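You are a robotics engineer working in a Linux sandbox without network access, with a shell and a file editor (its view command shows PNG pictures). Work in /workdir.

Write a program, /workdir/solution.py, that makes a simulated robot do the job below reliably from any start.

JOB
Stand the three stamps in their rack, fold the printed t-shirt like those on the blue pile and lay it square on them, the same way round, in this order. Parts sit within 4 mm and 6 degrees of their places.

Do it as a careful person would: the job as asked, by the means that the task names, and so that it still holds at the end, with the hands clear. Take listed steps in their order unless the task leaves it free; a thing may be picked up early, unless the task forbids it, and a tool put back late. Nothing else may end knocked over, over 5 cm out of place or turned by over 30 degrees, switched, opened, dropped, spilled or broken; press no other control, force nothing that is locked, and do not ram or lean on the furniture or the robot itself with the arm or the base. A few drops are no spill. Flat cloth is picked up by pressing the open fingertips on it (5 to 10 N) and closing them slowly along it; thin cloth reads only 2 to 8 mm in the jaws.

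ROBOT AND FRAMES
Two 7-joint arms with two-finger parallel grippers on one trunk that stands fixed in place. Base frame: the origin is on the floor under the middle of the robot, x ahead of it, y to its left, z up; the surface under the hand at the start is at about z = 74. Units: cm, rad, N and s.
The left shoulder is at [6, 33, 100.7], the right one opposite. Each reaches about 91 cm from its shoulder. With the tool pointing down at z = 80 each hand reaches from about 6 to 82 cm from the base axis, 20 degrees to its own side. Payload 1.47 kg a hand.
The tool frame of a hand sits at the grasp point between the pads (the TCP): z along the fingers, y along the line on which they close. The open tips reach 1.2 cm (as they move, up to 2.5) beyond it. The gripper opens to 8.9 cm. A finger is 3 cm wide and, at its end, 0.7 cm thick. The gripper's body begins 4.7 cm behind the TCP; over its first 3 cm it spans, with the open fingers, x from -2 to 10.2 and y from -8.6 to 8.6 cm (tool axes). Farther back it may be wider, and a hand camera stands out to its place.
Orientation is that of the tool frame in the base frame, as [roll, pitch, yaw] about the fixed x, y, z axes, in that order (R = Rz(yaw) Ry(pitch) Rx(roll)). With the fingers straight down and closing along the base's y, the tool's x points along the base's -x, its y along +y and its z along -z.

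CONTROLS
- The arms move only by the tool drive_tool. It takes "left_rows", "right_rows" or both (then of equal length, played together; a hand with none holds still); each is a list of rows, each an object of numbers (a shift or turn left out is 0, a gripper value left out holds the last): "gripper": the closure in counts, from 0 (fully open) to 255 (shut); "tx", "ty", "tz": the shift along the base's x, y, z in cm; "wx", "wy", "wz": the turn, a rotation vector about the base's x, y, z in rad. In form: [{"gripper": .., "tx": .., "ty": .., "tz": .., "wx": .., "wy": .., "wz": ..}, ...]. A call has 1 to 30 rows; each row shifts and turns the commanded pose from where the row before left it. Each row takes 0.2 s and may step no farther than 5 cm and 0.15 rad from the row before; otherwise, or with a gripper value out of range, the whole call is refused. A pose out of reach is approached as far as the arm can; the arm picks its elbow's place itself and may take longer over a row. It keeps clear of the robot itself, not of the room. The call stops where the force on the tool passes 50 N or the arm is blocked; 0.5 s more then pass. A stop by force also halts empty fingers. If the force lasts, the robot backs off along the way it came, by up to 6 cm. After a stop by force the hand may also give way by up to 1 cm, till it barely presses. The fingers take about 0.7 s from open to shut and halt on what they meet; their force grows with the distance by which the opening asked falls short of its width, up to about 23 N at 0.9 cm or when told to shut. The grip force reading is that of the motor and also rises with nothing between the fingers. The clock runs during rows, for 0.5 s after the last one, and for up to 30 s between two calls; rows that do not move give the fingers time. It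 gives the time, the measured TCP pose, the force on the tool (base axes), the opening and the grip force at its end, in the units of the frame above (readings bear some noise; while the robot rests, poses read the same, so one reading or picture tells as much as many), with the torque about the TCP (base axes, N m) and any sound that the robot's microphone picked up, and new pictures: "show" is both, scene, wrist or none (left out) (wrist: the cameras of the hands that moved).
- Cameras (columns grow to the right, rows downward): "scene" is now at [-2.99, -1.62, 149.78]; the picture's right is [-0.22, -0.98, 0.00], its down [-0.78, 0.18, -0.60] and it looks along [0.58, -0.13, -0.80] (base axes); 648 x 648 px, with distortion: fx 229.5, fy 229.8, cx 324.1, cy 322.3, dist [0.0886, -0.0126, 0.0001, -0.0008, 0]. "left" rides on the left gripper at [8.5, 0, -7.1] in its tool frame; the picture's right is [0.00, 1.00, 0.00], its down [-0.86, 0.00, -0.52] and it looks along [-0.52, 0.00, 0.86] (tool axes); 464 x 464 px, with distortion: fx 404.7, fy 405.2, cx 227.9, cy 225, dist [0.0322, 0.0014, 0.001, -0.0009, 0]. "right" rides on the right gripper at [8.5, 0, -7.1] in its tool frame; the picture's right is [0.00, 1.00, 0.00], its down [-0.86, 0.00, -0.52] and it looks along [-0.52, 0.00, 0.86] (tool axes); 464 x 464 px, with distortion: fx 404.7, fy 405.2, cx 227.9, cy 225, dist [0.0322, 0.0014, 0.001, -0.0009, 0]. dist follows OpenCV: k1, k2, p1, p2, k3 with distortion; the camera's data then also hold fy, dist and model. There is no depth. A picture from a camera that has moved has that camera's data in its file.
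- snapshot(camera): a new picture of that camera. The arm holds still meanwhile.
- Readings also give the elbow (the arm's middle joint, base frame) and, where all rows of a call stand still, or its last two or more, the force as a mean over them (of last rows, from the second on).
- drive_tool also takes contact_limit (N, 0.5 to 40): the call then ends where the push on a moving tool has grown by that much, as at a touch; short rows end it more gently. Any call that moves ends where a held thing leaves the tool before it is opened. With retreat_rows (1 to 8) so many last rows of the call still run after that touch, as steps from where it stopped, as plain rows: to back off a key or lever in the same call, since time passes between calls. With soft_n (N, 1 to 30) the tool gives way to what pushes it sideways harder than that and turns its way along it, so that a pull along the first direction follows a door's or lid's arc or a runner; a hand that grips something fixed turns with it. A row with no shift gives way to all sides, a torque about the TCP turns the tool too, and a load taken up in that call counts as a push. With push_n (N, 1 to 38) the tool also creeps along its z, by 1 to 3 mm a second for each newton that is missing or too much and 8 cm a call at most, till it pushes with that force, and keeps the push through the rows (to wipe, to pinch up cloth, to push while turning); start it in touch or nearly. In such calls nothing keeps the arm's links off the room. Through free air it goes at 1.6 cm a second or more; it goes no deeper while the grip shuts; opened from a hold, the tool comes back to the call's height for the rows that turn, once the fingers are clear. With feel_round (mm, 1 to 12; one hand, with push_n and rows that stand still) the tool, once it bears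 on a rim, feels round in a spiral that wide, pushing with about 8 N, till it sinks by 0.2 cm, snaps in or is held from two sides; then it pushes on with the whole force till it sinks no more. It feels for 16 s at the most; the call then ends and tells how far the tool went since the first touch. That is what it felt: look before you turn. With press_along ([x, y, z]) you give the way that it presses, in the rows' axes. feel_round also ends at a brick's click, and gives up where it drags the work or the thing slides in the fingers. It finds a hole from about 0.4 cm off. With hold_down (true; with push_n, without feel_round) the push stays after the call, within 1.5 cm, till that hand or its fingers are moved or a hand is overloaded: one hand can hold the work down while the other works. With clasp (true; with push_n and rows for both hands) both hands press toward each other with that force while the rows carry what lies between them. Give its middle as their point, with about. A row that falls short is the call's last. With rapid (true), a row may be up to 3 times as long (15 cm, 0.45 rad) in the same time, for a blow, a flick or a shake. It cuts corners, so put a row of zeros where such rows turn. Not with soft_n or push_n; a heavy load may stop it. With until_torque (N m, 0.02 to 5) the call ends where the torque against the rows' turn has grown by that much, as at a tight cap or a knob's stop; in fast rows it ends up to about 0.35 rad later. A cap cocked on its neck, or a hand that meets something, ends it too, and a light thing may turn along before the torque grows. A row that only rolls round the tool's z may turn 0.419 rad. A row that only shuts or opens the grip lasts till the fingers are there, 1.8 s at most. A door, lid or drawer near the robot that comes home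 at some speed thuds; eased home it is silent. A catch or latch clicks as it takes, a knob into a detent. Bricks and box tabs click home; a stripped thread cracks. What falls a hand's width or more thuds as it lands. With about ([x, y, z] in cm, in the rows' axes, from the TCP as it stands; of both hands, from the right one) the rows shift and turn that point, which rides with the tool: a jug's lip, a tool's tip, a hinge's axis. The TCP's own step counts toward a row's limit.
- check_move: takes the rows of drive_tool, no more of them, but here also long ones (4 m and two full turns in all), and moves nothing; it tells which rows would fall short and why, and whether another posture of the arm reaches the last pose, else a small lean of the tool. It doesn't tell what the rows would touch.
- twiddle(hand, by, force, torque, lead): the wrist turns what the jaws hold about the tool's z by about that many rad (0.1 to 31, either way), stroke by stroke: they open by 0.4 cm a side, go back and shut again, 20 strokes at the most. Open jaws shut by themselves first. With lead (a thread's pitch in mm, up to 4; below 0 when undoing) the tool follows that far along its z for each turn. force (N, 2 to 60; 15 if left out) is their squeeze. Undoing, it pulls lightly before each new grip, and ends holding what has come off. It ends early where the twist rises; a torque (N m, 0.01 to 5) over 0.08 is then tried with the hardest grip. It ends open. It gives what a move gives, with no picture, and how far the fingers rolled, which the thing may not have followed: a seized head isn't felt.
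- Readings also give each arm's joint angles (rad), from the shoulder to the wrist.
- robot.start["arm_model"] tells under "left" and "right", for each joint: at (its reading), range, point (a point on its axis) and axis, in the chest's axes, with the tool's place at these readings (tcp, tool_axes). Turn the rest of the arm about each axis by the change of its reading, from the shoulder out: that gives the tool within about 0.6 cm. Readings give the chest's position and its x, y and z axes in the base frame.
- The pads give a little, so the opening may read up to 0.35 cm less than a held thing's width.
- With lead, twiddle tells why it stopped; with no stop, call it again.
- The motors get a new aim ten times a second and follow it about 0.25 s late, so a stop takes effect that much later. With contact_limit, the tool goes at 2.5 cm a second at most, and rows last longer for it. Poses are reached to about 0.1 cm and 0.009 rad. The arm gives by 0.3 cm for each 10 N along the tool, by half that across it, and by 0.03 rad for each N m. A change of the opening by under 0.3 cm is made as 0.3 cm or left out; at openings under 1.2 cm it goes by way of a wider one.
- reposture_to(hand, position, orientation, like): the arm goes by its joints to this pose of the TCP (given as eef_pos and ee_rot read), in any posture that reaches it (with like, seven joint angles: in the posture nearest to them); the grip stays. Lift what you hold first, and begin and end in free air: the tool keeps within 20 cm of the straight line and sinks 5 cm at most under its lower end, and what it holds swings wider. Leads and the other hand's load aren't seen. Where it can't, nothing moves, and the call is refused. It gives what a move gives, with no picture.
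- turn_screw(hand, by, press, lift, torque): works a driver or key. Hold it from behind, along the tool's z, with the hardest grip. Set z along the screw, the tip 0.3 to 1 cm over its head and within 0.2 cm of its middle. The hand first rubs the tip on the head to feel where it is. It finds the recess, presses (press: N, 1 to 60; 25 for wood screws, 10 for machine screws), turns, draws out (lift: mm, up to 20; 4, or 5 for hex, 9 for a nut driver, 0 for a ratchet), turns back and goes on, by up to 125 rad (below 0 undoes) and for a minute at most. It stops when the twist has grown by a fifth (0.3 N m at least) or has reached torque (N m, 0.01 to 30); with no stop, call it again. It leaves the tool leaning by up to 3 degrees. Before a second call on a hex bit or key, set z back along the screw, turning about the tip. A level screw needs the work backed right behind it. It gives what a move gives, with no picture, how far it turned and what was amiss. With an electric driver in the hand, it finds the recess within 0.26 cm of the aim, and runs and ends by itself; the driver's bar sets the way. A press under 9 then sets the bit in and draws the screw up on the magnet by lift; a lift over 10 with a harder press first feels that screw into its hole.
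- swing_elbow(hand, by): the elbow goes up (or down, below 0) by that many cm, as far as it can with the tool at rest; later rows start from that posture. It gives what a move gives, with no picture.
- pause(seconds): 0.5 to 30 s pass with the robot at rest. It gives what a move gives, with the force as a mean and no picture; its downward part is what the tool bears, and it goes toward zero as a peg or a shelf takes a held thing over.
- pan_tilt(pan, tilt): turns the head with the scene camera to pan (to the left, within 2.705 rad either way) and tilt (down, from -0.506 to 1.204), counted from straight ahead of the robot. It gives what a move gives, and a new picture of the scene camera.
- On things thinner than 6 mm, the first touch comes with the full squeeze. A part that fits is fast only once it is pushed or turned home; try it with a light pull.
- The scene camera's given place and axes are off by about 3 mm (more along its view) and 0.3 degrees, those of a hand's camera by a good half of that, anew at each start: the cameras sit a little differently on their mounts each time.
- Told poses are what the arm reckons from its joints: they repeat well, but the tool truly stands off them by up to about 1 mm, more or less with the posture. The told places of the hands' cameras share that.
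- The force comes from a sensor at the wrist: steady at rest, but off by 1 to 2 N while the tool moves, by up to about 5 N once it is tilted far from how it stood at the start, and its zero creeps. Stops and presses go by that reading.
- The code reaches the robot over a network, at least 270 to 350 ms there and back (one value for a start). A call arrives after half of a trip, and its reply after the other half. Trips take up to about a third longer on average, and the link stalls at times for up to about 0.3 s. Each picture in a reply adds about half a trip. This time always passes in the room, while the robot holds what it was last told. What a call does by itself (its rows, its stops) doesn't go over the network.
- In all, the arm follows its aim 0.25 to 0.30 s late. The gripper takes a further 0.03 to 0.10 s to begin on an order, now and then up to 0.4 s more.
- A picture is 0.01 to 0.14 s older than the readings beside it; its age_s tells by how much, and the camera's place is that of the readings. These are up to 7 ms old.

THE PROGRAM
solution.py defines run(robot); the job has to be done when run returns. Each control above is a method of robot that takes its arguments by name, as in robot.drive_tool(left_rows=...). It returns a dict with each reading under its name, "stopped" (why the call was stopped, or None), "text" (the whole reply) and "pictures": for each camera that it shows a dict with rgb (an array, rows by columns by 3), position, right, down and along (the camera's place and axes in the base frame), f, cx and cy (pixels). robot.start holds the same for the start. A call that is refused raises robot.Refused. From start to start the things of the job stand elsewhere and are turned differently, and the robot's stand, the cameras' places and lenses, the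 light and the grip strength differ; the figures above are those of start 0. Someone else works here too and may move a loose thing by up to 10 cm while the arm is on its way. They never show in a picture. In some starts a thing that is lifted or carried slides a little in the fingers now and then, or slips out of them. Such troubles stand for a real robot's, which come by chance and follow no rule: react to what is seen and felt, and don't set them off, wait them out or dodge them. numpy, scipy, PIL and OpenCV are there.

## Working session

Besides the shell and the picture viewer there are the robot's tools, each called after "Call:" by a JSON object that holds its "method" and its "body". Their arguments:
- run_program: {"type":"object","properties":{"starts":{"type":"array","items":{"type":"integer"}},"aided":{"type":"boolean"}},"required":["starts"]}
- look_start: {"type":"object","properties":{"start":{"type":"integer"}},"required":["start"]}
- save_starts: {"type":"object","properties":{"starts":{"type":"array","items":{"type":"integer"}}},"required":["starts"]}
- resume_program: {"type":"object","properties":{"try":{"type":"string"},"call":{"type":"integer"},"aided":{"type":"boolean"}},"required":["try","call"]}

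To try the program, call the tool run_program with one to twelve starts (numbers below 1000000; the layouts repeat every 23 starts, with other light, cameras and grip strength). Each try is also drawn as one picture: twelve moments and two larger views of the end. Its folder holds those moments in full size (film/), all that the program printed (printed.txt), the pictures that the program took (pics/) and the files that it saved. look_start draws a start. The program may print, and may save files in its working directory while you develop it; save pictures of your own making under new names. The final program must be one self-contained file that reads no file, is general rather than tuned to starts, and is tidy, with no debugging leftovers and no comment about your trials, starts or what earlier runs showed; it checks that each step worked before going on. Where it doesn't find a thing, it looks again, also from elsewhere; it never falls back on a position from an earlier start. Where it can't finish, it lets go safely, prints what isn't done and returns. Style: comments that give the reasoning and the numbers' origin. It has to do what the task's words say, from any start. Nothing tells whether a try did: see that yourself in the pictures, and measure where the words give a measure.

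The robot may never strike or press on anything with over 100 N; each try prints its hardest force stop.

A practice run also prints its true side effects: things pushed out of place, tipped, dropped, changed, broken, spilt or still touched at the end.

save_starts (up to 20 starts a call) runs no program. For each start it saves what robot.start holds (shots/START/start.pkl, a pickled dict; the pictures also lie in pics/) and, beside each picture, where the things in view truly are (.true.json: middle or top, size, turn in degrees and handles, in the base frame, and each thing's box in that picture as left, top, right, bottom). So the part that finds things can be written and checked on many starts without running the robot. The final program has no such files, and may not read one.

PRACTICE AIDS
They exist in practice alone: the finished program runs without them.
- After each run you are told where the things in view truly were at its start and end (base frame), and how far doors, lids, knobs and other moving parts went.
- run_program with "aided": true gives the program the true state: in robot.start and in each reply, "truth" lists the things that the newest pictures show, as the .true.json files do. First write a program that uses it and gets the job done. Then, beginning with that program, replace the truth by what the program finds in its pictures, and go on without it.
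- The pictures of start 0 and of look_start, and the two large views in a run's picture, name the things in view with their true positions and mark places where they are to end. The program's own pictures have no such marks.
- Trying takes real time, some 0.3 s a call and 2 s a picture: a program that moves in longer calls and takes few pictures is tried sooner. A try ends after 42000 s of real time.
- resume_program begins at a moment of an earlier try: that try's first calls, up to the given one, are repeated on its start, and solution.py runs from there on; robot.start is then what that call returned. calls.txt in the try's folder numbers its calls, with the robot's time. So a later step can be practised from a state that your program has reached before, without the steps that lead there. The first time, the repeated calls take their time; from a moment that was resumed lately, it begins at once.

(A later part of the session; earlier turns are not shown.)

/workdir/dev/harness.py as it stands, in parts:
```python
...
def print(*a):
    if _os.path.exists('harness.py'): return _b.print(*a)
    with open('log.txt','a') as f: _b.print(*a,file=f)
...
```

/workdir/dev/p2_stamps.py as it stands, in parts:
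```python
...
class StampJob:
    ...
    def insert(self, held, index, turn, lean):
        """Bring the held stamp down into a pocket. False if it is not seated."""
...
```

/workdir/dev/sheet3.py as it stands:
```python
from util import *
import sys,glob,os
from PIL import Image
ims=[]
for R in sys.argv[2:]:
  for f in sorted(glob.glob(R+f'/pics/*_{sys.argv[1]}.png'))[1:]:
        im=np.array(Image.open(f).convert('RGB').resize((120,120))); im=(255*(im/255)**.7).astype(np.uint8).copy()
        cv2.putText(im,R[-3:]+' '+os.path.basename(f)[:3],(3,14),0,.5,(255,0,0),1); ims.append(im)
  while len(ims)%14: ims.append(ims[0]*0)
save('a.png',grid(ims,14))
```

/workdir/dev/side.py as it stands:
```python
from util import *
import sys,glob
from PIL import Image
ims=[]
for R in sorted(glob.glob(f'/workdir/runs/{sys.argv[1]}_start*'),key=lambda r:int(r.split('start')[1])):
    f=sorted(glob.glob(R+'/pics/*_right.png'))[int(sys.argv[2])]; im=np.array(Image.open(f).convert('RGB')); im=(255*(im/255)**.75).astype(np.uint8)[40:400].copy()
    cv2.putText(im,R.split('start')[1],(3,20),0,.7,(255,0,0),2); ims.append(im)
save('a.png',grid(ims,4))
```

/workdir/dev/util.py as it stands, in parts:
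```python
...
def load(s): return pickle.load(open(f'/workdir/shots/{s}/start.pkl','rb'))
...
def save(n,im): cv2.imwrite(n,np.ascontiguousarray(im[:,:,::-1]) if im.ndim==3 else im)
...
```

Call:
{"method": "run_program", "body": {"starts": [123,124,125,126,127,128,129,130,131,132,133,134]}}

```text
start 123: the program ran to its end; ended at 440 s after 159 calls; force stops 0; side effects: none; picture: runs/041_start123/film.png
truly, at the start (base frame, cm): stamp rack middle [45.6, 27.4, 75.0], turned -86.0 degrees; carved stamp middle [43.1, 6.3, 76.3], turned 58.0 degrees; carved stamp middle [40.4, 15.7, 76.3], turned -69.0 degrees; carved stamp middle [60.0, 15.8, 76.3], turned 151.0 degrees; printed t-shirt middle [55.1, -20.0, 74.2], its own corners (two of the hem, then the upper outer ends) [[32.0, -3.3, 74.2], [32.0, -36.6, 74.2], [66.6, -45.2, 74.3], [66.6, 5.2, 74.3]], the middle of its top edge [75.4, -20.0, 74.2], 100% lying open
truly, at the end (base frame, cm): stamp rack middle [45.3, 27.7, 75.0], turned -86.0 degrees; carved stamp middle [39.2, 27.3, 77.3], turned 95.0 degrees; carved stamp middle [45.4, 27.7, 77.3], turned -86.0 degrees; carved stamp middle [51.6, 28.0, 77.3], turned 93.0 degrees; printed t-shirt middle [45.1, -54.4, 79.3], its own corners (two of the hem, then the upper outer ends) [[51.8, -50.3, 79.1], [53.3, -59.4, 78.7], [51.2, -51.8, 78.7], [49.6, -58.8, 79.4]], the middle of its top edge [57.3, -53.5, 78.3], 29% lying open; folded blue t-shirt middle [46.9, -54.8, 77.1], turned -91.0 degrees; folded blue t-shirt middle [47.9, -55.7, 75.0], turned -93.0 degrees
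The three stamps stand in their rack.
The t-shirt lies on the pile, with its edges up to 1.0 cm and its size 1.0 cm beyond the pile's, and its print 1.0 cm off theirs.

start 124: the program ran to its end; ended at 459 s after 169 calls; force stops 0; side effects: none; picture: runs/041_start124/film.png
truly, at the start (base frame, cm): stamp rack middle [62.5, 24.0, 75.0], turned 95.0 degrees; carved stamp middle [47.7, 0.7, 76.3], turned -170.0 degrees; carved stamp middle [70.3, 9.9, 76.3], turned -106.0 degrees; carved stamp middle [46.3, 25.6, 76.3], turned -16.0 degrees; printed t-shirt middle [65.1, -20.0, 74.2], its own corners (two of the hem, then the upper outer ends) [[42.0, -3.3, 74.2], [42.0, -36.6, 74.2], [76.6, -45.2, 74.3], [76.6, 5.2, 74.3]], the middle of its top edge [85.4, -20.0, 74.2], 100% lying open
truly, at the end (base frame, cm): stamp rack middle [62.0, 24.3, 75.0], turned 94.0 degrees; carved stamp middle [55.9, 23.8, 77.3], turned -86.0 degrees; carved stamp middle [68.3, 24.7, 77.3], turned -86.0 degrees; carved stamp middle [62.1, 24.3, 77.3], turned -86.0 degrees; printed t-shirt middle [52.4, -57.1, 79.3], its own corners (two of the hem, then the upper outer ends) [[58.5, -52.9, 79.7], [61.0, -57.4, 79.1], [56.8, -51.5, 79.6], [56.3, -60.7, 79.5]], the middle of its top edge [63.7, -54.6, 78.3], 28% lying open; folded blue t-shirt middle [54.4, -56.4, 77.1], turned -77.0 degrees
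The three stamps stand in their rack.
The t-shirt lies on the pile, with its edges up to 0.8 cm and its size 0.2 cm beyond the pile's, and its print 1.4 cm off theirs.

start 125: the program ran to its end; ended at 497 s after 188 calls; force stops 1, the hardest at 139 N; side effects: none; picture: runs/041_start125/film.png
truly, at the start (base frame, cm): stamp rack middle [59.4, 32.5, 75.0], turned 93.0 degrees; carved stamp middle [55.1, 8.2, 76.3], turned -180.0 degrees; carved stamp middle [63.7, 22.2, 76.3], turned -40.0 degrees; carved stamp middle [44.8, 16.0, 76.3], turned -17.0 degrees; printed t-shirt middle [60.1, -15.0, 74.2], its own corners (two of the hem, then the upper outer ends) [[37.0, 1.7, 74.2], [37.0, -31.6, 74.2], [71.6, -40.2, 74.3], [71.6, 10.2, 74.3]], the middle of its top edge [80.4, -15.0, 74.2], 100% lying open
truly, at the end (base frame, cm): stamp rack middle [59.2, 32.9, 75.0], turned 94.0 degrees; carved stamp middle [53.1, 32.5, 77.3], turned -85.0 degrees; carved stamp middle [65.4, 33.3, 77.3], turned -86.0 degrees; carved stamp middle [59.3, 33.0, 77.3], turned 95.0 degrees; printed t-shirt middle [48.2, -53.3, 79.2], its own corners (two of the hem, then the upper outer ends) [[56.8, -48.4, 79.2], [56.9, -55.9, 79.1], [54.0, -52.3, 78.7], [53.4, -57.0, 79.5]], the middle of its top edge [59.8, -52.6, 78.3], 28% lying open; folded blue t-shirt middle [50.3, -52.8, 77.1], turned -85.0 degrees; folded blue t-shirt middle [51.6, -53.3, 75.0], turned -88.0 degrees
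The three stamps stand in their rack.
The t-shirt lies on the pile, with its edges up to 0.8 cm and its size 1.0 cm beyond the pile's, and its print 1.8 cm off theirs.

start 126: the program ran to its end; ended at 507 s after 180 calls; force stops 0; side effects: none; picture: runs/041_start126/film.png
truly, at the start (base frame, cm): stamp rack middle [74.0, 19.0, 75.0], turned 53.0 degrees; carved stamp middle [49.0, -3.5, 76.3], turned -133.0 degrees; carved stamp middle [57.9, 0.8, 76.3], turned 102.0 degrees; carved stamp middle [68.4, -9.0, 76.3], turned 162.0 degrees; printed t-shirt middle [70.1, -30.0, 74.2], its own corners (two of the hem, then the upper outer ends) [[47.0, -13.3, 74.2], [47.0, -46.6, 74.2], [81.6, -55.2, 74.3], [81.6, -4.8, 74.3]], the middle of its top edge [90.4, -30.0, 74.2], 100% lying open
truly, at the end (base frame, cm): stamp rack middle [73.6, 19.1, 75.0], turned 52.0 degrees; carved stamp middle [78.6, 15.3, 77.3], turned -128.0 degrees; carved stamp middle [73.7, 19.1, 77.3], turned 52.0 degrees; carved stamp middle [68.8, 22.9, 77.3], turned -128.0 degrees; printed t-shirt middle [70.7, -68.7, 79.4], its own corners (two of the hem, then the upper outer ends) [[79.1, -66.0, 79.2], [79.2, -73.8, 78.8], [77.7, -67.9, 78.9], [76.4, -72.7, 79.5]], the middle of its top edge [81.9, -69.0, 77.7], 28% lying open
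The three stamps stand in their rack.
Not done: laying the folded t-shirt neatly on the pile, because the right hand cannot get to [ 65. -69. 111.].

start 127: the program ran to its end; ended at 552 s after 200 calls; force stops 0; side effects: none; picture: runs/041_start127/film.png
truly, at the start (base frame, cm): stamp rack middle [60.7, 19.5, 75.0], turned -86.0 degrees; carved stamp middle [54.4, -5.2, 76.3], turned 171.0 degrees; carved stamp middle [57.5, 3.8, 76.3], turned -52.0 degrees; carved stamp middle [65.1, 4.8, 76.3], turned 38.0 degrees; printed t-shirt middle [70.1, -30.0, 74.2], its own corners (two of the hem, then the upper outer ends) [[47.0, -13.3, 74.2], [47.0, -46.6, 74.2], [81.6, -55.2, 74.3], [81.6, -4.8, 74.3]], the middle of its top edge [90.4, -30.0, 74.2], 100% lying open
truly, at the end (base frame, cm): stamp rack middle [60.3, 19.9, 75.0], turned -87.0 degrees; carved stamp middle [54.2, 19.5, 77.3], turned -86.0 degrees; carved stamp middle [66.6, 20.2, 77.3], turned -87.0 degrees; carved stamp middle [60.4, 19.8, 77.3], turned 94.0 degrees; printed t-shirt middle [67.3, -68.9, 79.3], its own corners (two of the hem, then the upper outer ends) [[75.4, -66.9, 79.1], [75.3, -72.1, 79.0], [73.4, -66.1, 79.0], [71.7, -73.8, 79.6]], the middle of its top edge [79.3, -68.5, 78.6], 27% lying open
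The three stamps stand in their rack.
The t-shirt lies on the pile, with its edges up to 0.8 cm and its size 0.5 cm beyond the pile's, and its print 0.5 cm off theirs.

start 128: the program ran to its end; ended at 525 s after 186 calls; force stops 0; side effects: none; picture: runs/041_start128/film.png
truly, at the start (base frame, cm): stamp rack middle [67.7, 10.6, 75.0], turned -88.0 degrees; carved stamp middle [59.9, 20.1, 76.3], turned -46.0 degrees; carved stamp middle [45.5, -6.5, 76.3], turned 19.0 degrees; carved stamp middle [58.3, -0.7, 76.3], turned -76.0 degrees; printed t-shirt middle [60.1, -30.0, 74.2], its own corners (two of the hem, then the upper outer ends) [[37.0, -13.3, 74.2], [37.0, -46.6, 74.2], [71.6, -55.2, 74.3], [71.6, -4.8, 74.3]], the middle of its top edge [80.4, -30.0, 74.2], 100% lying open
truly, at the end (base frame, cm): stamp rack middle [67.5, 10.7, 75.0], turned -89.0 degrees; carved stamp middle [73.8, 10.8, 77.3], turned -89.0 degrees; carved stamp middle [61.3, 10.6, 77.3], turned 91.0 degrees; carved stamp middle [67.5, 10.7, 77.3], turned -89.0 degrees; printed t-shirt middle [51.0, -71.9, 79.3], its own corners (two of the hem, then the upper outer ends) [[56.5, -64.6, 79.1], [60.2, -72.5, 79.0], [56.5, -69.2, 78.6], [57.7, -72.8, 79.4]], the middle of its top edge [61.1, -65.7, 78.3], 29% lying open
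The three stamps stand in their rack.
The t-shirt lies on the pile, with its edges up to 1.2 cm and its size 1.4 cm beyond the pile's, and its print 1.2 cm off theirs.

start 129: the program ran to its end; ended at 492 s after 179 calls; force stops 0; side effects: none; picture: runs/041_start129/film.png
truly, at the start (base frame, cm): stamp rack middle [62.9, 20.0, 75.0], turned 112.0 degrees; carved stamp middle [47.5, 8.0, 76.3], turned -3.0 degrees; carved stamp middle [64.9, -4.1, 76.3], turned 113.0 degrees; carved stamp middle [54.3, -3.6, 76.3], turned 10.0 degrees; printed t-shirt middle [70.1, -30.0, 74.2], its own corners (two of the hem, then the upper outer ends) [[47.0, -13.3, 74.2], [47.0, -46.6, 74.2], [81.6, -55.2, 74.3], [81.6, -4.8, 74.3]], the middle of its top edge [90.4, -30.0, 74.2], 100% lying open
truly, at the end (base frame, cm): stamp rack middle [62.3, 20.1, 75.0], turned 111.0 degrees; carved stamp middle [62.4, 20.1, 77.3], turned -68.0 degrees; carved stamp middle [68.2, 22.3, 77.3], turned 111.0 degrees; carved stamp middle [56.6, 17.8, 77.3], turned 112.0 degrees; printed t-shirt middle [59.1, -67.3, 79.3], its own corners (two of the hem, then the upper outer ends) [[67.3, -62.4, 79.2], [68.1, -68.6, 79.1], [65.7, -65.1, 78.8], [64.3, -71.8, 79.9]], the middle of its top edge [70.2, -66.0, 78.3], 27% lying open
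The three stamps stand in their rack.
The t-shirt lies on the pile, with its edges up to 0.7 cm and its size 0.0 cm beyond the pile's, and its print 0.7 cm off theirs.

start 130: the program ran to its end; ended at 472 s after 170 calls; force stops 0; side effects: none; picture: runs/041_start130/film.png
truly, at the start (base frame, cm): stamp rack middle [61.3, 36.8, 75.0], turned -164.0 degrees; carved stamp middle [40.1, 34.1, 76.3], turned -171.0 degrees; carved stamp middle [52.4, 12.5, 76.3], turned -74.0 degrees; carved stamp middle [33.6, 12.1, 76.3], turned -55.0 degrees; printed t-shirt middle [55.1, -10.0, 74.2], its own corners (two of the hem, then the upper outer ends) [[32.0, 6.7, 74.2], [32.0, -26.6, 74.2], [66.6, -35.2, 74.3], [66.6, 15.2, 74.3]], the middle of its top edge [75.4, -10.0, 74.2], 100% lying open
truly, at the end (base frame, cm): stamp rack middle [60.5, 37.2, 75.0], turned -164.0 degrees; carved stamp middle [58.8, 43.1, 77.3], turned -164.0 degrees; carved stamp middle [62.3, 31.2, 77.3], turned 17.0 degrees; carved stamp middle [60.5, 37.1, 77.3], turned 15.0 degrees; printed t-shirt middle [42.5, -50.1, 79.2], its own corners (two of the hem, then the upper outer ends) [[48.0, -46.0, 78.7], [51.3, -49.9, 79.1], [47.0, -45.6, 79.0], [47.4, -54.5, 79.5]], the middle of its top edge [53.7, -46.8, 78.3], 28% lying open; folded blue t-shirt middle [44.6, -49.4, 77.1], turned -74.0 degrees; folded blue t-shirt middle [45.9, -49.3, 75.0], turned -77.0 degrees
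The three stamps stand in their rack.
The t-shirt lies on the pile, with its edges up to 0.9 cm and its size 0.1 cm beyond the pile's, and its print 1.6 cm off theirs.

start 131: the program ran to its end; ended at 432 s after 161 calls; force stops 0; side effects: none; picture: runs/041_start131/film.png
truly, at the start (base frame, cm): stamp rack middle [68.9, 18.3, 75.0], turned 54.0 degrees; carved stamp middle [49.3, 23.2, 76.3], turned 99.0 degrees; carved stamp middle [41.3, 29.0, 76.3], turned 113.0 degrees; carved stamp middle [42.4, 15.2, 76.3], turned -172.0 degrees; printed t-shirt middle [60.1, -20.0, 74.2], its own corners (two of the hem, then the upper outer ends) [[37.0, -3.3, 74.2], [37.0, -36.6, 74.2], [71.6, -45.2, 74.3], [71.6, 5.2, 74.3]], the middle of its top edge [80.4, -20.0, 74.2], 100% lying open
truly, at the end (base frame, cm): stamp rack middle [68.4, 18.4, 75.0], turned 54.0 degrees; carved stamp middle [73.5, 14.8, 77.3], turned 54.0 degrees; carved stamp middle [68.4, 18.4, 77.3], turned 53.0 degrees; carved stamp middle [63.4, 22.0, 77.3], turned -126.0 degrees; printed t-shirt middle [48.5, -61.9, 79.4], its own corners (two of the hem, then the upper outer ends) [[55.1, -55.7, 79.1], [57.5, -61.8, 79.2], [54.1, -60.0, 78.7], [53.2, -65.9, 79.5]], the middle of its top edge [59.6, -60.3, 78.3], 26% lying open; folded blue t-shirt middle [50.1, -60.8, 77.1], turned -74.0 degrees
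The three stamps stand in their rack.
The t-shirt lies on the pile, with its edges up to 0.7 cm and its size 0.0 cm beyond the pile's, and its print 2.0 cm off theirs.

start 132: the program ran to its end; ended at 475 s after 169 calls; force stops 0; side effects: none; picture: runs/041_start132/film.png
truly, at the start (base frame, cm): stamp rack middle [64.4, 28.6, 75.0], turned -5.0 degrees; carved stamp middle [55.9, 32.5, 76.3], turned -2.0 degrees; carved stamp middle [42.4, 20.5, 76.3], turned 58.0 degrees; carved stamp middle [54.0, 17.4, 76.3], turned 122.0 degrees; printed t-shirt middle [65.1, -10.0, 74.2], its own corners (two of the hem, then the upper outer ends) [[42.0, 6.7, 74.2], [42.0, -26.6, 74.2], [76.6, -35.2, 74.3], [76.6, 15.2, 74.3]], the middle of its top edge [85.4, -10.0, 74.2], 100% lying open
truly, at the end (base frame, cm): stamp rack middle [63.9, 28.6, 75.0], turned -6.0 degrees; carved stamp middle [64.7, 34.8, 77.3], turned -7.0 degrees; carved stamp middle [64.0, 28.7, 77.3], turned -6.0 degrees; carved stamp middle [63.3, 22.4, 77.3], turned 175.0 degrees; printed t-shirt middle [54.7, -47.1, 79.3], its own corners (two of the hem, then the upper outer ends) [[62.4, -41.2, 79.1], [63.5, -48.4, 79.1], [59.5, -43.1, 78.7], [58.9, -52.0, 79.5]], the middle of its top edge [66.0, -45.1, 78.3], 28% lying open; folded blue t-shirt middle [56.6, -46.6, 77.1], turned -79.0 degrees
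The three stamps stand in their rack.
The t-shirt lies on the pile, with its edges up to 0.7 cm and its size 0.4 cm beyond the pile's, and its print 1.5 cm off theirs.

start 133: the program ran to its end; ended at 468 s after 164 calls; force stops 0; side effects: none; picture: runs/041_start133/film.png
truly, at the start (base frame, cm): stamp rack middle [69.3, 17.2, 75.0], turned -102.0 degrees; carved stamp middle [47.3, 26.8, 76.3], turned 33.0 degrees; carved stamp middle [50.7, -2.2, 76.3], turned -55.0 degrees; carved stamp middle [41.4, 2.5, 76.3], turned -160.0 degrees; printed t-shirt middle [60.1, -25.0, 74.2], its own corners (two of the hem, then the upper outer ends) [[37.0, -8.3, 74.2], [37.0, -41.6, 74.2], [71.6, -50.2, 74.3], [71.6, 0.2, 74.3]], the middle of its top edge [80.4, -25.0, 74.2], 100% lying open
truly, at the end (base frame, cm): stamp rack middle [68.8, 17.8, 75.0], turned -102.0 degrees; carved stamp middle [62.8, 19.0, 77.3], turned 79.0 degrees; carved stamp middle [74.9, 16.4, 77.3], turned -103.0 degrees; carved stamp middle [68.9, 17.7, 77.3], turned -102.0 degrees; printed t-shirt middle [56.4, -65.0, 79.4], its own corners (two of the hem, then the upper outer ends) [[63.9, -63.3, 79.2], [63.9, -70.6, 79.0], [61.7, -65.0, 78.6], [58.0, -71.7, 79.7]], the middle of its top edge [67.6, -68.0, 78.3], 28% lying open
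The three stamps stand in their rack.
The t-shirt lies on the pile, with its edges up to 0.9 cm and its size 0.9 cm beyond the pile's, and its print 0.4 cm off theirs.

start 134: the program ran to its end; ended at 495 s after 179 calls; force stops 0; side effects: none; picture: runs/041_start134/film.png
truly, at the start (base frame, cm): stamp rack middle [60.5, 28.7, 75.0], turned 131.0 degrees; carved stamp middle [49.3, 2.3, 76.3], turned 140.0 degrees; carved stamp middle [71.6, 10.0, 76.3], turned -158.0 degrees; carved stamp middle [67.9, -2.6, 76.3], turned 103.0 degrees; printed t-shirt middle [70.1, -25.0, 74.2], its own corners (two of the hem, then the upper outer ends) [[47.0, -8.3, 74.2], [47.0, -41.6, 74.2], [81.6, -50.2, 74.3], [81.6, 0.2, 74.3]], the middle of its top edge [90.4, -25.0, 74.2], 100% lying open
truly, at the end (base frame, cm): stamp rack middle [59.8, 28.5, 75.0], turned 130.0 degrees; carved stamp middle [59.9, 28.6, 77.3], turned 131.0 degrees; carved stamp middle [55.2, 24.5, 77.3], turned 131.0 degrees; carved stamp middle [64.7, 32.5, 77.3], turned 130.0 degrees; printed t-shirt middle [67.2, -65.8, 79.3], its own corners (two of the hem, then the upper outer ends) [[75.7, -65.3, 79.1], [74.6, -70.9, 79.0], [73.7, -65.9, 78.9], [71.5, -71.4, 79.5]], the middle of its top edge [78.3, -69.6, 78.3], 28% lying open
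The three stamps stand in their rack.
The t-shirt lies on the pile, with its edges up to 0.8 cm and its size 0.4 cm beyond the pile's, and its print 0.9 cm off theirs.
```

```bash
cd /workdir/dev; cp -r ../runs/041_start125/pics keep/p125; cp -r ../runs/041_start126/pics keep/p126; cp -r ../runs/041_start126/film keep/f126; python side.py 041 -1; python -c "
from PIL import Image
im=Image.open('a.png'); im.resize((1392,810),Image.LANCZOS).save('final041.png')"; for d in ../runs/041_start*; do echo ${d: -3} $(ls $d/pics/*_left.png | wc -l) $(ls $d/pics/*_right.png | wc -l); done | tr '\n' ';'; echo; tail -14 ../runs/041_start126/calls.txt | tr '\n' ';'; echo; awk '{printf "%s:%s%s ", $1,$2,substr($4,1,1)}' ../runs/041_start125/calls.txt | cut -c1-900; sed -i 's/resize((120,120))/resize((180,180))/; s/%14/%9/; s/grid(ims,14)/grid(ims,9)/' sheet3.py; python sheet3.py left ../runs/041_start125
```

```text
123 23 13;124 23 14;125 31 13;126 29 13;127 30 15;128 34 13;129 23 15;130 27 13;131 25 13;132 23 14;133 23 13;134 23 15;
166 467.9 s drive_tool;167 469.6 s reposture_to;168 469.9 s snapshot;169 471.9 s reposture_to;170 473.6 s drive_tool;171 475.4 s drive_tool;172 484.9 s drive_tool;173 492.3 s drive_tool;174 496.2 s drive_tool;175 498.9 s drive_tool;176 500.8 s drive_tool;177 502.0 s drive_tool;178 502.7 s check_move;179 506.6 s reposture_to;
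1:2.6r 2:4.7r 3:6.1p 4:6.6s 5:9.1r 6:9.4s 7:12.3r 8:12.8s 9:15.1r 10:15.4s 11:19.6r 12:21.2d 13:25.3d 14:27.7d 15:31.8d 16:34.3d 17:36.1d 18:39.4r 19:39.8s 20:43.8r 21:45.2d 22:50.8d 23:53.4d 24:53.8s 25:57.3d 26:61.9d 27:64.9d 28:66.5d 29:70.0r 30:70.3s 31:73.3r 32:73.6s 33:75.9r 34:76.2s 35:79.5r 36:81.1d 37:85.3d 38:87.3d 39:91.1d 40:98.3d 41:101.2d 42:102.8d 43:106.2r 44:106.5s 45:109.2r 46:109.6s 47:111.7r 48:112.0s 49:114.2r 50:115.8d 51:119.9d 52:122.3d 53:127.9d 54:135.0d 55:137.6d 56:139.3d 57:142.5r 58:142.8s 59:145.4r 60:145.7s 61:148.0r 62:148.3s 63:150.6r 64:152.2d 65:156.3d 66:158.7d 67:163.7d 68:170.8d 69:173.5d 70:175.1d 71:178.4r 72:178.7s 73:181.4r 74:181.7s 75:184.3r 76:184.6s 77:187.0r 78:187.3s 79:190.6r 80:192.1d 81:195.6r 82:197.3d 83:199.3d 84:204.0d 85:205.7d 86:208.1r 87:209.7d 88:213.7r 89:214.0s 90:218.3r 91:219.9d 92:222.2r 93:223.7d 94:225.7d 95:234.5d 96:24
```

View /workdir/dev/a.png

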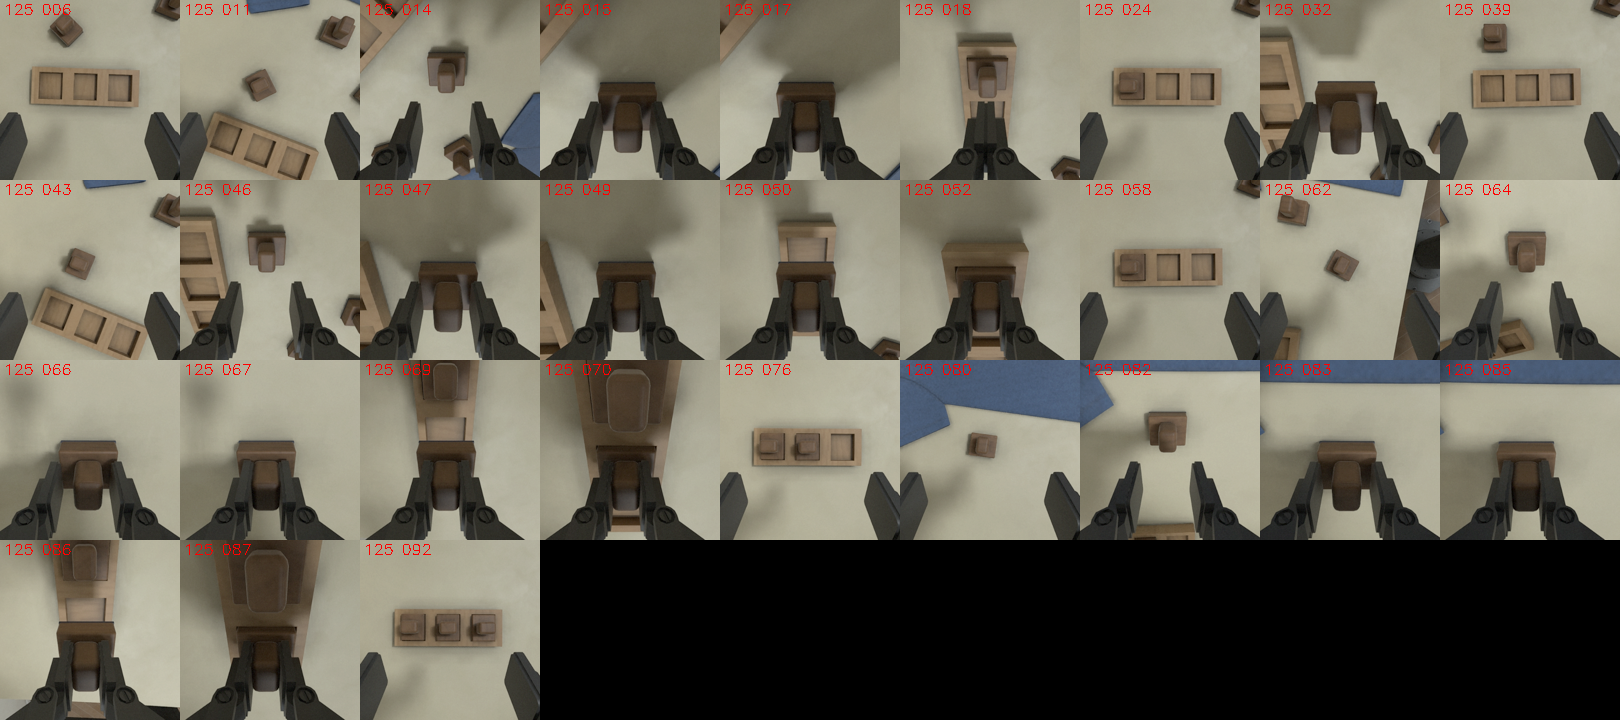

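```bash
cd /workdir/dev; cp ../solution.py solution_v041.py; cat > ../solution.py <<'EOF'
def run(robot):
    r = robot.start
    print({k: r.get(k) for k in ("stopped", "left_eef_pos", "left_wrist_force", "left_gripper_width")})
    print(r["text"][:300])
EOF
```

```text
(no output)
```

Call:
{"method": "resume_program", "body": {"try": "041_start125", "call": 23}}

```text
start 125: the program ran to its end; ended at 54 s after 0 calls; force stops 0; side effects: ts stamp is still touched; picture: runs/042_start125/film.png
truly, at the start (base frame, cm): stamp rack middle [59.4, 32.5, 75.0], turned 93.0 degrees; carved stamp middle [55.1, 8.2, 76.3], turned -180.0 degrees; carved stamp middle [63.7, 22.2, 76.3], turned -40.0 degrees; carved stamp middle [44.8, 16.0, 76.3], turned -17.0 degrees; printed t-shirt middle [60.1, -15.0, 74.2], its own corners (two of the hem, then the upper outer ends) [[37.0, 1.7, 74.2], [37.0, -31.6, 74.2], [71.6, -40.2, 74.3], [71.6, 10.2, 74.3]], the middle of its top edge [80.4, -15.0, 74.2], 100% lying open
truly, at the end (base frame, cm): stamp rack middle [59.4, 32.7, 75.0], turned 94.0 degrees; carved stamp middle [55.1, 8.2, 76.3], turned -180.0 degrees; carved stamp middle [65.6, 33.2, 77.3], turned -87.0 degrees; carved stamp middle [44.8, 16.0, 76.3], turned -17.0 degrees; printed t-shirt middle [60.1, -15.0, 74.2], its own corners (two of the hem, then the upper outer ends) [[37.0, 1.7, 74.2], [37.0, -31.6, 74.2], [71.6, -40.2, 74.3], [71.6, 10.2, 74.3]], the middle of its top edge [80.4, -15.0, 74.2], 100% lying open; indigo jar middle [98.5, 33.0, 79.4], turned -90.0 degrees; lid middle [98.5, 33.0, 84.4], turned -90.0 degrees; madder jar middle [102.5, 22.0, 79.4], turned -90.0 degrees; lid middle [102.5, 22.0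, 84.4], turned -90.0 degrees; alum jar middle [100.5, 12.0, 79.4], turned -90.0 degrees; lid middle [100.5, 12.0, 84.4], turned -90.0 degrees; folded blue t-shirt middle [50.3, -52.8, 77.1], turned -85.0 degrees; folded blue t-shirt middle [51.6, -53.3, 75.0], turned -88.0 degrees
{'stopped': None, 'left_eef_pos': [65.25, 33.24, 78.74], 'left_wrist_force': [0.0, 0.0, 0.0], 'left_gripper_width': 4.6}
t: 53.4
left_eef_pos: [65.25, 33.24, 78.74]
left_ee_rot: [3.142, -0.002, 0.054]
left_wrist_force: [0.0, 0.0, 0.0]
left_mean force: [0.0, -0.11, 0.14]
left_ft_torque: [-0.05, 0.0, 0.01]
left_gripper_width: 4.6
left_gripper_force: 26.5
left_joint angles: [0.0, 0.627, -0.005, 1.703, 0.003, 0.812, 0.049
```

Call:
{"method": "resume_program", "body": {"try": "041_start125", "call": 26}}

```text
start 125: the program ran to its end; ended at 59 s after 0 calls; force stops 0; side effects: none; picture: runs/043_start125/film.png
truly, at the start (base frame, cm): stamp rack middle [59.4, 32.5, 75.0], turned 93.0 degrees; carved stamp middle [55.1, 8.2, 76.3], turned -180.0 degrees; carved stamp middle [63.7, 22.2, 76.3], turned -40.0 degrees; carved stamp middle [44.8, 16.0, 76.3], turned -17.0 degrees; printed t-shirt middle [60.1, -15.0, 74.2], its own corners (two of the hem, then the upper outer ends) [[37.0, 1.7, 74.2], [37.0, -31.6, 74.2], [71.6, -40.2, 74.3], [71.6, 10.2, 74.3]], the middle of its top edge [80.4, -15.0, 74.2], 100% lying open
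truly, at the end (base frame, cm): stamp rack middle [59.4, 32.7, 75.0], turned 94.0 degrees; carved stamp middle [55.1, 8.2, 76.3], turned -180.0 degrees; carved stamp middle [64.4, 33.0, 77.3], turned -80.0 degrees; carved stamp middle [44.8, 16.0, 76.3], turned -17.0 degrees; printed t-shirt middle [60.1, -15.0, 74.2], its own corners (two of the hem, then the upper outer ends) [[37.0, 1.7, 74.2], [37.0, -31.6, 74.2], [71.6, -40.2, 74.3], [71.6, 10.2, 74.3]], the middle of its top edge [80.4, -15.0, 74.2], 100% lying open; indigo jar middle [98.5, 33.0, 79.4], turned -90.0 degrees; lid middle [98.5, 33.0, 84.4], turned -90.0 degrees; madder jar middle [102.5, 22.0, 79.4], turned -90.0 degrees; lid middle [102.5, 22.0, 84.4], turned -90.0 degrees; alum jar middle [100.5, 12.0, 79.4], turned -90.0 degrees; lid middle [100.5, 12.0, 84.4], turned -90.0 degrees; folded blue t-shirt middle [50.3, -52.8, 77.1], turned -85.0 degrees; folded blue t-shirt middle [51.6, -53.3, 75.0], turned -88.0 degrees
{'stopped': "stopped in row 9 (left hand): the force on the tool changed by as much as was asked; the commanded pose now lies on the row's line, as far along as the tool got", 'left_eef_pos': [65.23, 30.47, 81.61], 'left_wrist_force': [0.1, 0.1, -0.1], 'left_gripper_width': 0.0}
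t: 58.8
left_eef_pos: [65.23, 30.47, 81.61]
left_ee_rot: [3.142, 0.002, 0.056]
left_wrist_force: [0.1, 0.1, -0.1]
left_ft_torque: [-0.02, 0.01, 0.0]
left_gripper_width: 0.0
left_gripper_force: 22.6
left_joint angles: [0.04, 0.581, 0.003, 1.684, -0.002, 0.878, 0.099]
left_elbow: [26.51, 32.18, 122.3]
```

```bash
cd /workdir/dev; cp solution_v041.py ../solution.py; python - <<'EOF'
def L(r):
    c=[l.split() for l in open(f'../runs/{r}/calls.txt')]
    t=[0]+[float(x[1]) for x in c]
    return [(int(x[0]),x[3][0],round(t[i+1]-t[i],1),t[i+1]) for i,x in enumerate(c)]
a=L('041_start125'); b=L('023_start102')
print(' '.join(f'{n}{k}{d}' for n,k,d,t in a[72:]))
print(' '.join(f'{n+24}{k}{d}' for n,k,d,t in b[48:]))
EOF
ls ../runs/041_start125/film
```

```text
73r2.7 74s0.3 75r2.6 76s0.3 77r2.4 78s0.3 79r3.3 80d1.5 81r3.5 82d1.7 83d2.0 84d4.7 85d1.7 86r2.4 87d1.6 88r4.0 89s0.3 90r4.3 91d1.6 92r2.3 93d1.5 94d2.0 95d8.8 96d6.8 97d1.8 98d1.5 99r2.5 100d1.9 101r4.0 102s0.3 103r4.2 104d1.7 105r2.2 106d1.5 107d2.0 108d8.8 109d6.2 110d2.0 111d2.2 112r2.1 113d2.7 114r3.9 115s0.3 116r4.5 117d1.4 118r2.1 119d1.9 120d2.0 121d4.4 122d2.0 123r3.2 124d1.5 125r3.5 126s0.3 127r5.6 128d1.6 129r4.8 130d1.7 131d2.0 132d8.0 133d4.5 134d3.0 135r4.7 136d1.6 137r5.0 138s0.3 139r5.3 140d1.6 141r4.8 142d1.5 143d2.1 144d8.9 145d6.3 146d2.5 147r5.0 148d1.9 149r3.5 150s0.3 151r3.4 152s0.3 153r3.9 154d1.8 155d7.1 156d3.0 157d1.9 158r1.6 159s0.3 160r2.6 161d1.6 162d1.9 163d4.6 164d6.8 165d2.7 166d2.6 167d1.6 168d1.3 169r2.0 170s0.3 171r1.9 172d1.4 173d2.1 174d4.7 175d1.6 176r1.4 177d1.4 178d1.9 179d4.7 180d1.7 181r1.4 182d1.5 183d1.8 184d4.8 185d1.6 186r1.8 187s0.4 188r2.7
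73r2.4 74s0.2 75r2.7 76s0.3 77r2.5 78s0.3 79r3.2 80d1.4 81r3.6 82d1.6 83d2.0 84d4.6 85d1.6 86r2.4 87d1.4 88r3.9 89s0.3 90r4.0 91d1.6 92r2.4 93d1.5 94d2.0 95d12.9 96d7.0 97d1.8 98d1.4 99r2.7 100d1.6 101r3.8 102s0.3 103r4.3 104d1.6 105r2.0 106d1.6 107d2.1 108d9.2 109d6.2 110d1.8 111d1.4 112r2.3 113d1.8 114r4.0 115s0.3 116r4.4 117d1.4 118r2.1 119d1.6 120d2.0 121d4.4 122d1.9 123r3.3 124d1.4 125r3.4 126s0.3 127r5.7 128d1.6 129r4.7 130d1.4 131d2.0 132d4.0 133d4.5 134d2.9 135r4.7 136d1.6 137r4.9 138s0.3 139r5.3 140d1.7 141r4.7 142d1.4 143d2.0 144d3.6 145d6.3 146d2.6 147r4.9 148d1.8 149r3.8 150s0.3 151r3.4 152s0.3 153r3.8 154d1.8 155d7.0 156d3.0 157d1.8 158r2.3 159s0.3 160r3.4 161d1.6 162d1.8 163d4.0 164d6.8 165d2.6 166d2.7 167d1.2 168r2.4 169d1.6 170d1.8 171d4.0 172d1.5 173r2.0 174d1.5 175d1.8 176d3.7 177d2.5 178r1.7 179s0.2 180r2.8
00_0s.png
01_25s.png
02_51s.png
03_85s.png
04_110s.png
05_156s.png
06_192s.png
07_265s.png
08_326s.png
09_416s.png
10_463s.png
11_497s.png
```

```bash
cd /workdir/dev; cat > t19.py <<'EOF'
import glob,re,numpy as np
def L(r):
    c=[l.split() for l in open(f'{r}/calls.txt')]
    t=[0]+[float(x[1]) for x in c]
    return ''.join(x[3][0] for x in c),np.round(np.diff(t),1)
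out=[]
for r in sorted(glob.glob('../runs/02[34]_*')+glob.glob('../runs/041_*')):
    k,d=L(r)
    m=[x.start() for x in re.finditer('rdrddddddrdrs',k)]
    out.append(r[-3:]+' '+' | '.join(f'{d[i+7]} {d[i+8]} {d[i+10]}' for i in m))
print(';  '.join(out))
EOF
python t19.py; python - <<'EOF'
from util import *
from PIL import Image
ims=[np.array(Image.open(f).convert('RGB').resize((400,400))) for f in ['../runs/041_start125/film/02_51s.png','keep/p125/032_left.png','keep/p125/039_left.png']]
f=glob.glob('keep/p125/03[01]_scene.png')[0]
ims.insert(1,np.array(Image.open(f).convert('RGB').crop((100,180,300,380)).resize((400,400),Image.LANCZOS)))
save('a.png',np.hstack(ims))
p=json.load(open('keep/p125/032_left.json')); r,d,a=(np.array(p[k]) for k in('right','down','along'))
X=-.857*d-.515*a; Z=-.515*d+.857*a; print(np.round(np.array(p['position'])-8.5*X+7.1*Z,2))
EOF
```

```text
100 1.9 1.6 1.7 | 1.9 2.3 2.8;  101 1.8 1.5 1.6 | 1.9 1.5 1.9;  102 1.8 1.4 1.6 | 1.8 1.4 1.8;  103 2.0 1.6 1.9 | 1.9 2.3 2.9;  104 1.9 1.4 1.9 | 1.8 2.3 2.7;  105 1.9 1.5 1.8 | 2.0 1.6 1.9;  106 1.9 1.5 1.8 | 1.9 2.3 1.7;  107 1.8 1.6 1.8 | 1.8 1.6 1.8;  108 1.8 1.5 1.6 | 1.8 1.6 1.8;  109 1.9 1.4 1.9 | 1.9 1.6 1.9;  110 2.1 1.7 1.7 | 1.9 2.2 1.9;  111 2.1 1.6 1.9 | 2.0 2.2 2.7;  104 1.9 1.4 1.9 | 2.0 2.3 2.1;  112 1.9 2.2 1.9 | 1.9 2.2 1.9;  113 1.8 1.7 2.1 | 1.9 2.3 2.7;  114 1.9 1.4 1.7 | 1.9 2.3 2.7;  115 1.8 1.5 1.9 | 1.9 2.2 2.6;  116 2.0 1.4 1.9 | 1.8 1.5 1.6;  117 2.0 1.5 2.0 | 1.9 1.7 2.0;  118 1.9 1.5 1.8 | 1.9 1.6 1.9;  119 1.9 1.5 1.9 | 2.1 2.3 1.9;  120 1.8 1.5 2.0 | 1.9 1.6 1.6;  121 1.8 1.5 2.0 | 1.8 2.3 2.6;  122 2.7 1.5 1.8 | 1.9 1.5 2.0;  123 2.0 1.6 1.9 | 2.0 1.7 1.6;  124 1.8 1.5 1.9 | 1.9 2.3 2.7;  125 1.8 1.5 1.9 | 2.0 2.2 2.7;  126 1.9 1.4 1.9 | 1.9 1.6 1.9;  127 1.9 1.5 1.6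 | 2.0 2.2 1.6;  128 2.7 1.8 1.9 | 1.9 1.8 2.0;  129 1.9 1.5 1.7 | 2.0 2.3 2.7;  130 2.0 1.5 2.2 | 1.9 2.3 2.8;  131 2.0 1.5 1.8 | 1.8 1.4 1.6;  132 1.9 1.5 1.9 | 1.9 1.6 1.9;  133 2.0 1.6 1.8 | 1.9 2.3 2.8;  134 1.9 1.5 1.9 | 2.0 2.3 2.5
[65.14 24.01 84.34]
```

View /workdir/dev/a.png

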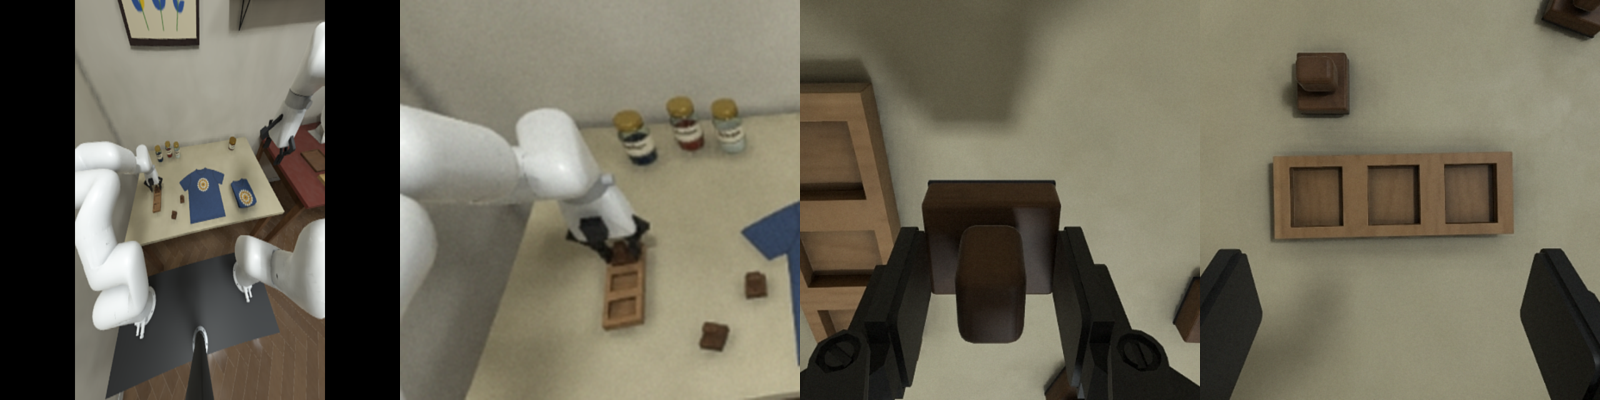

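```bash
cd /workdir/dev; cat > e10.py <<'EOF'

class Spy:
    def __init__(self,robot):
        self._r=robot; self.start=robot.start; self.Refused=robot.Refused; self.n=0; self.log=open('log.txt','w')
    def __getattr__(self,name):
        def call(**kw):
            self.n+=1
            try: r=getattr(self._r,name)(**kw)
            except self.Refused as e:
                print(self.n,name,'REFUSED',str(e)[:300],file=self.log,flush=True); raise
            import sys
            f=sys._getframe(1); names=[]
            while f and len(names)<5: names.append(f.f_code.co_name); f=f.f_back
            print(self.n,name,'<'.join(names),r.get('t'),[r.get(h+k) for h in('left','right') for k in('_eef_pos','_wrist_force','_gripper_width')],'STOP '+str(r.get('stopped')) if r.get('stopped') else '',file=self.log,flush=True)
            return r
        return call
_run=run
def run(robot):
    _run(Spy(robot))
EOF
cat solution_v041.py e10.py > ../solution.py
```

```text
(no output)
```

Call:
{"method": "run_program", "body": {"starts": [125,126], "aided": true}}

```text
start 125: the program ran to its end; ended at 484 s after 180 calls; force stops 0; side effects: none; picture: runs/044_start125/film.png
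truly, at the start (base frame, cm): stamp rack middle [59.4, 32.5, 75.0], turned 93.0 degrees; carved stamp middle [55.1, 8.2, 76.3], turned -180.0 degrees; carved stamp middle [63.7, 22.2, 76.3], turned -40.0 degrees; carved stamp middle [44.8, 16.0, 76.3], turned -17.0 degrees; printed t-shirt middle [60.1, -15.0, 74.2], its own corners (two of the hem, then the upper outer ends) [[37.0, 1.7, 74.2], [37.0, -31.6, 74.2], [71.6, -40.2, 74.3], [71.6, 10.2, 74.3]], the middle of its top edge [80.4, -15.0, 74.2], 100% lying open
truly, at the end (base frame, cm): stamp rack middle [59.2, 32.8, 75.0], turned 92.0 degrees; carved stamp middle [53.1, 32.5, 77.3], turned -87.0 degrees; carved stamp middle [65.5, 33.0, 77.3], turned -88.0 degrees; carved stamp middle [59.3, 32.8, 77.3], turned 93.0 degrees; printed t-shirt middle [48.7, -53.3, 79.2], its own corners (two of the hem, then the upper outer ends) [[56.1, -49.0, 79.0], [56.8, -56.1, 79.0], [54.6, -51.4, 78.7], [53.6, -58.3, 79.5]], the middle of its top edge [60.5, -53.0, 78.3], 28% lying open; folded blue t-shirt middle [50.3, -52.8, 77.1], turned -85.0 degrees; folded blue t-shirt middle [51.6, -53.3, 75.0], turned -88.0 degrees
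The three stamps stand in their rack.
The t-shirt lies on the pile, with its edges up to 0.6 cm and its size 0.7 cm beyond the pile's, and its print 1.0 cm off theirs.

start 126: the program ran to its end; ended at 551 s after 192 calls; force stops 0; side effects: none; picture: runs/044_start126/film.png
truly, at the start (base frame, cm): stamp rack middle [74.0, 19.0, 75.0], turned 53.0 degrees; carved stamp middle [49.0, -3.5, 76.3], turned -133.0 degrees; carved stamp middle [57.9, 0.8, 76.3], turned 102.0 degrees; carved stamp middle [68.4, -9.0, 76.3], turned 162.0 degrees; printed t-shirt middle [70.1, -30.0, 74.2], its own corners (two of the hem, then the upper outer ends) [[47.0, -13.3, 74.2], [47.0, -46.6, 74.2], [81.6, -55.2, 74.3], [81.6, -4.8, 74.3]], the middle of its top edge [90.4, -30.0, 74.2], 100% lying open
truly, at the end (base frame, cm): stamp rack middle [73.4, 19.1, 75.0], turned 53.0 degrees; carved stamp middle [78.5, 15.4, 77.3], turned -127.0 degrees; carved stamp middle [73.5, 19.0, 77.3], turned 52.0 degrees; carved stamp middle [68.6, 22.8, 77.3], turned -127.0 degrees; printed t-shirt middle [69.4, -68.0, 79.2], its own corners (two of the hem, then the upper outer ends) [[77.9, -64.9, 79.7], [78.7, -71.5, 79.1], [75.6, -65.1, 78.9], [74.3, -72.4, 79.5]], the middle of its top edge [80.8, -67.9, 78.3], 29% lying open
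The three stamps stand in their rack.
The t-shirt lies on the pile, with its edges up to 2.0 cm and its size 1.4 cm beyond the pile's, and its print 0.8 cm off theirs.
```

```bash
cd /workdir; cp dev/solution_v041.py solution.py; grep -h "STOP\|REFUSED" runs/044_start125/log.txt | cut -c1-330; echo; grep -h "REFUSED" -B1 runs/044_start126/log.txt | cut -c1-420
```

```text
18 drive_tool follow<move<set_down<transfer<run 40.2 [[63.83, 22.29, 79.15], [0.2, 0.1, 0.1], 2.0, [36.08, -47.96, 116.0], [-0.1, 0.1, -0.1], 8.88] STOP stopped in row 20 (left hand): the force on the tool changed by as much as was asked; the commanded pose now lies on the row's line, as far along as the tool got
32 drive_tool follow<move<insert<transfer<run 77.7 [[65.39, 32.87, 79.51], [-0.1, 0.1, -0.1], 2.0, [36.08, -47.96, 116.0], [-0.1, 0.3, 0.1], 8.88] STOP stopped in row 24 (left hand): the force on the tool changed by as much as was asked; the commanded pose now lies on the row's line, as far along as the tool got
46 drive_tool follow<move<insert<transfer<run 114.6 [[59.32, 32.71, 79.53], [0.0, 0.1, 0.2], 2.0, [36.08, -47.96, 116.0], [-0.1, 0.2, -0.2], 8.88] STOP stopped in row 24 (left hand): the force on the tool changed by as much as was asked; the commanded pose now lies on the row's line, as far along as the tool got
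60 drive_tool follow<move<insert<transfer<run 150.5 [[53.02, 32.49, 79.56], [0.0, 0.3, 0.3], 2.0, [36.08, -47.96, 116.0], [-0.1, 0.2, -0.2], 8.88] STOP stopped in row 25 (left hand): the force on the tool changed by as much as was asked; the commanded pose now lies on the row's line, as far along as the tool got
```

```bash
cd /workdir/dev; cmp solution_v041.py ../solution.py && echo same; ls ../runs | tail -4; cat > probe.py <<'EOF'
def run(robot):
    r = robot.start
    print({k: r.get(k) for k in ("t", "stopped", "left_eef_pos", "left_wrist_force", "left_gripper_width")})
EOF
cp probe.py ../solution.py
```

```text
same
042_start125
043_start125
044_start125
044_start126
```

Call:
{"method": "resume_program", "body": {"try": "023_start104", "call": 37}}

```text
start 104: the program ran to its end; ended at 92 s after 0 calls; force stops 1, the hardest at 50 N; side effects: none; picture: runs/045_start104/film.png
truly, at the start (base frame, cm): stamp rack middle [60.7, 19.5, 75.0], turned -86.0 degrees; carved stamp middle [54.4, -5.2, 76.3], turned 171.0 degrees; carved stamp middle [57.5, 3.8, 76.3], turned -52.0 degrees; carved stamp middle [65.1, 4.8, 76.3], turned 38.0 degrees; printed t-shirt middle [70.1, -30.0, 74.2], its own corners (two of the hem, then the upper outer ends) [[47.0, -13.3, 74.2], [47.0, -46.6, 74.2], [81.6, -55.2, 74.3], [81.6, -4.8, 74.3]], the middle of its top edge [90.4, -30.0, 74.2], 100% lying open
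truly, at the end (base frame, cm): stamp rack middle [60.5, 19.6, 75.0], turned -86.0 degrees; carved stamp middle [54.4, -5.2, 76.3], turned 171.0 degrees; carved stamp middle [66.7, 20.0, 77.3], turned -86.0 degrees; carved stamp middle [67.3, 13.0, 75.9], turned -170.0 degrees; printed t-shirt middle [70.1, -30.0, 74.2], its own corners (two of the hem, then the upper outer ends) [[47.0, -13.3, 74.2], [47.0, -46.6, 74.2], [81.6, -55.2, 74.3], [81.6, -4.8, 74.3]], the middle of its top edge [90.4, -30.0, 74.2], 100% lying open; indigo jar middle [108.5, 18.0, 79.4], turned -90.0 degrees; lid middle [108.5, 18.0, 84.4], turned -90.0 degrees
{'t': 91.3, 'stopped': 'stopped in row 2 (left hand): the force on the tool passed its limit at 50 N (the readings are from after the stop); the commanded pose is now the measured one', 'left_eef_pos': [66.37, 15.32, 81.12], 'left_wrist_force': [-0.4, -0.1, -0.1], 'left_gripper_width': 4.98}
```

Call:
{"method": "resume_program", "body": {"try": "041_start125", "call": 25}}

```text
start 125: the program ran to its end; ended at 58 s after 0 calls; force stops 0; side effects: ts stamp is still touched; picture: runs/046_start125/film.png
truly, at the start (base frame, cm): stamp rack middle [59.4, 32.5, 75.0], turned 93.0 degrees; carved stamp middle [55.1, 8.2, 76.3], turned -180.0 degrees; carved stamp middle [63.7, 22.2, 76.3], turned -40.0 degrees; carved stamp middle [44.8, 16.0, 76.3], turned -17.0 degrees; printed t-shirt middle [60.1, -15.0, 74.2], its own corners (two of the hem, then the upper outer ends) [[37.0, 1.7, 74.2], [37.0, -31.6, 74.2], [71.6, -40.2, 74.3], [71.6, 10.2, 74.3]], the middle of its top edge [80.4, -15.0, 74.2], 100% lying open
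truly, at the end (base frame, cm): stamp rack middle [59.4, 32.7, 75.0], turned 94.0 degrees; carved stamp middle [55.1, 8.2, 76.3], turned -180.0 degrees; carved stamp middle [65.6, 24.1, 82.8], turned -87.0 degrees; carved stamp middle [44.8, 16.0, 76.3], turned -17.0 degrees; printed t-shirt middle [60.1, -15.0, 74.2], its own corners (two of the hem, then the upper outer ends) [[37.0, 1.7, 74.2], [37.0, -31.6, 74.2], [71.6, -40.2, 74.3], [71.6, 10.2, 74.3]], the middle of its top edge [80.4, -15.0, 74.2], 100% lying open; indigo jar middle [98.5, 33.0, 79.4], turned -90.0 degrees; lid middle [100.5, 12.0, 84.4], turned -90.0 degrees; lid middle [102.5, 22.0, 84.4], turned -90.0 degrees; alum jar middle [100.5, 12.0, 79.4], turned -90.0 degrees; madder jar middle [102.5, 22.0, 79.4], turned -90.0 degrees; folded blue t-shirt middle [50.3, -52.8, 77.1], turned -85.0 degrees; folded blue t-shirt middle [51.6, -53.3, 75.0], turned -88.0 degrees
{'t': 57.3, 'stopped': None, 'left_eef_pos': [65.21, 24.14, 84.27], 'left_wrist_force': [0.0, 0.3, -0.3], 'left_gripper_width': 4.6}
```

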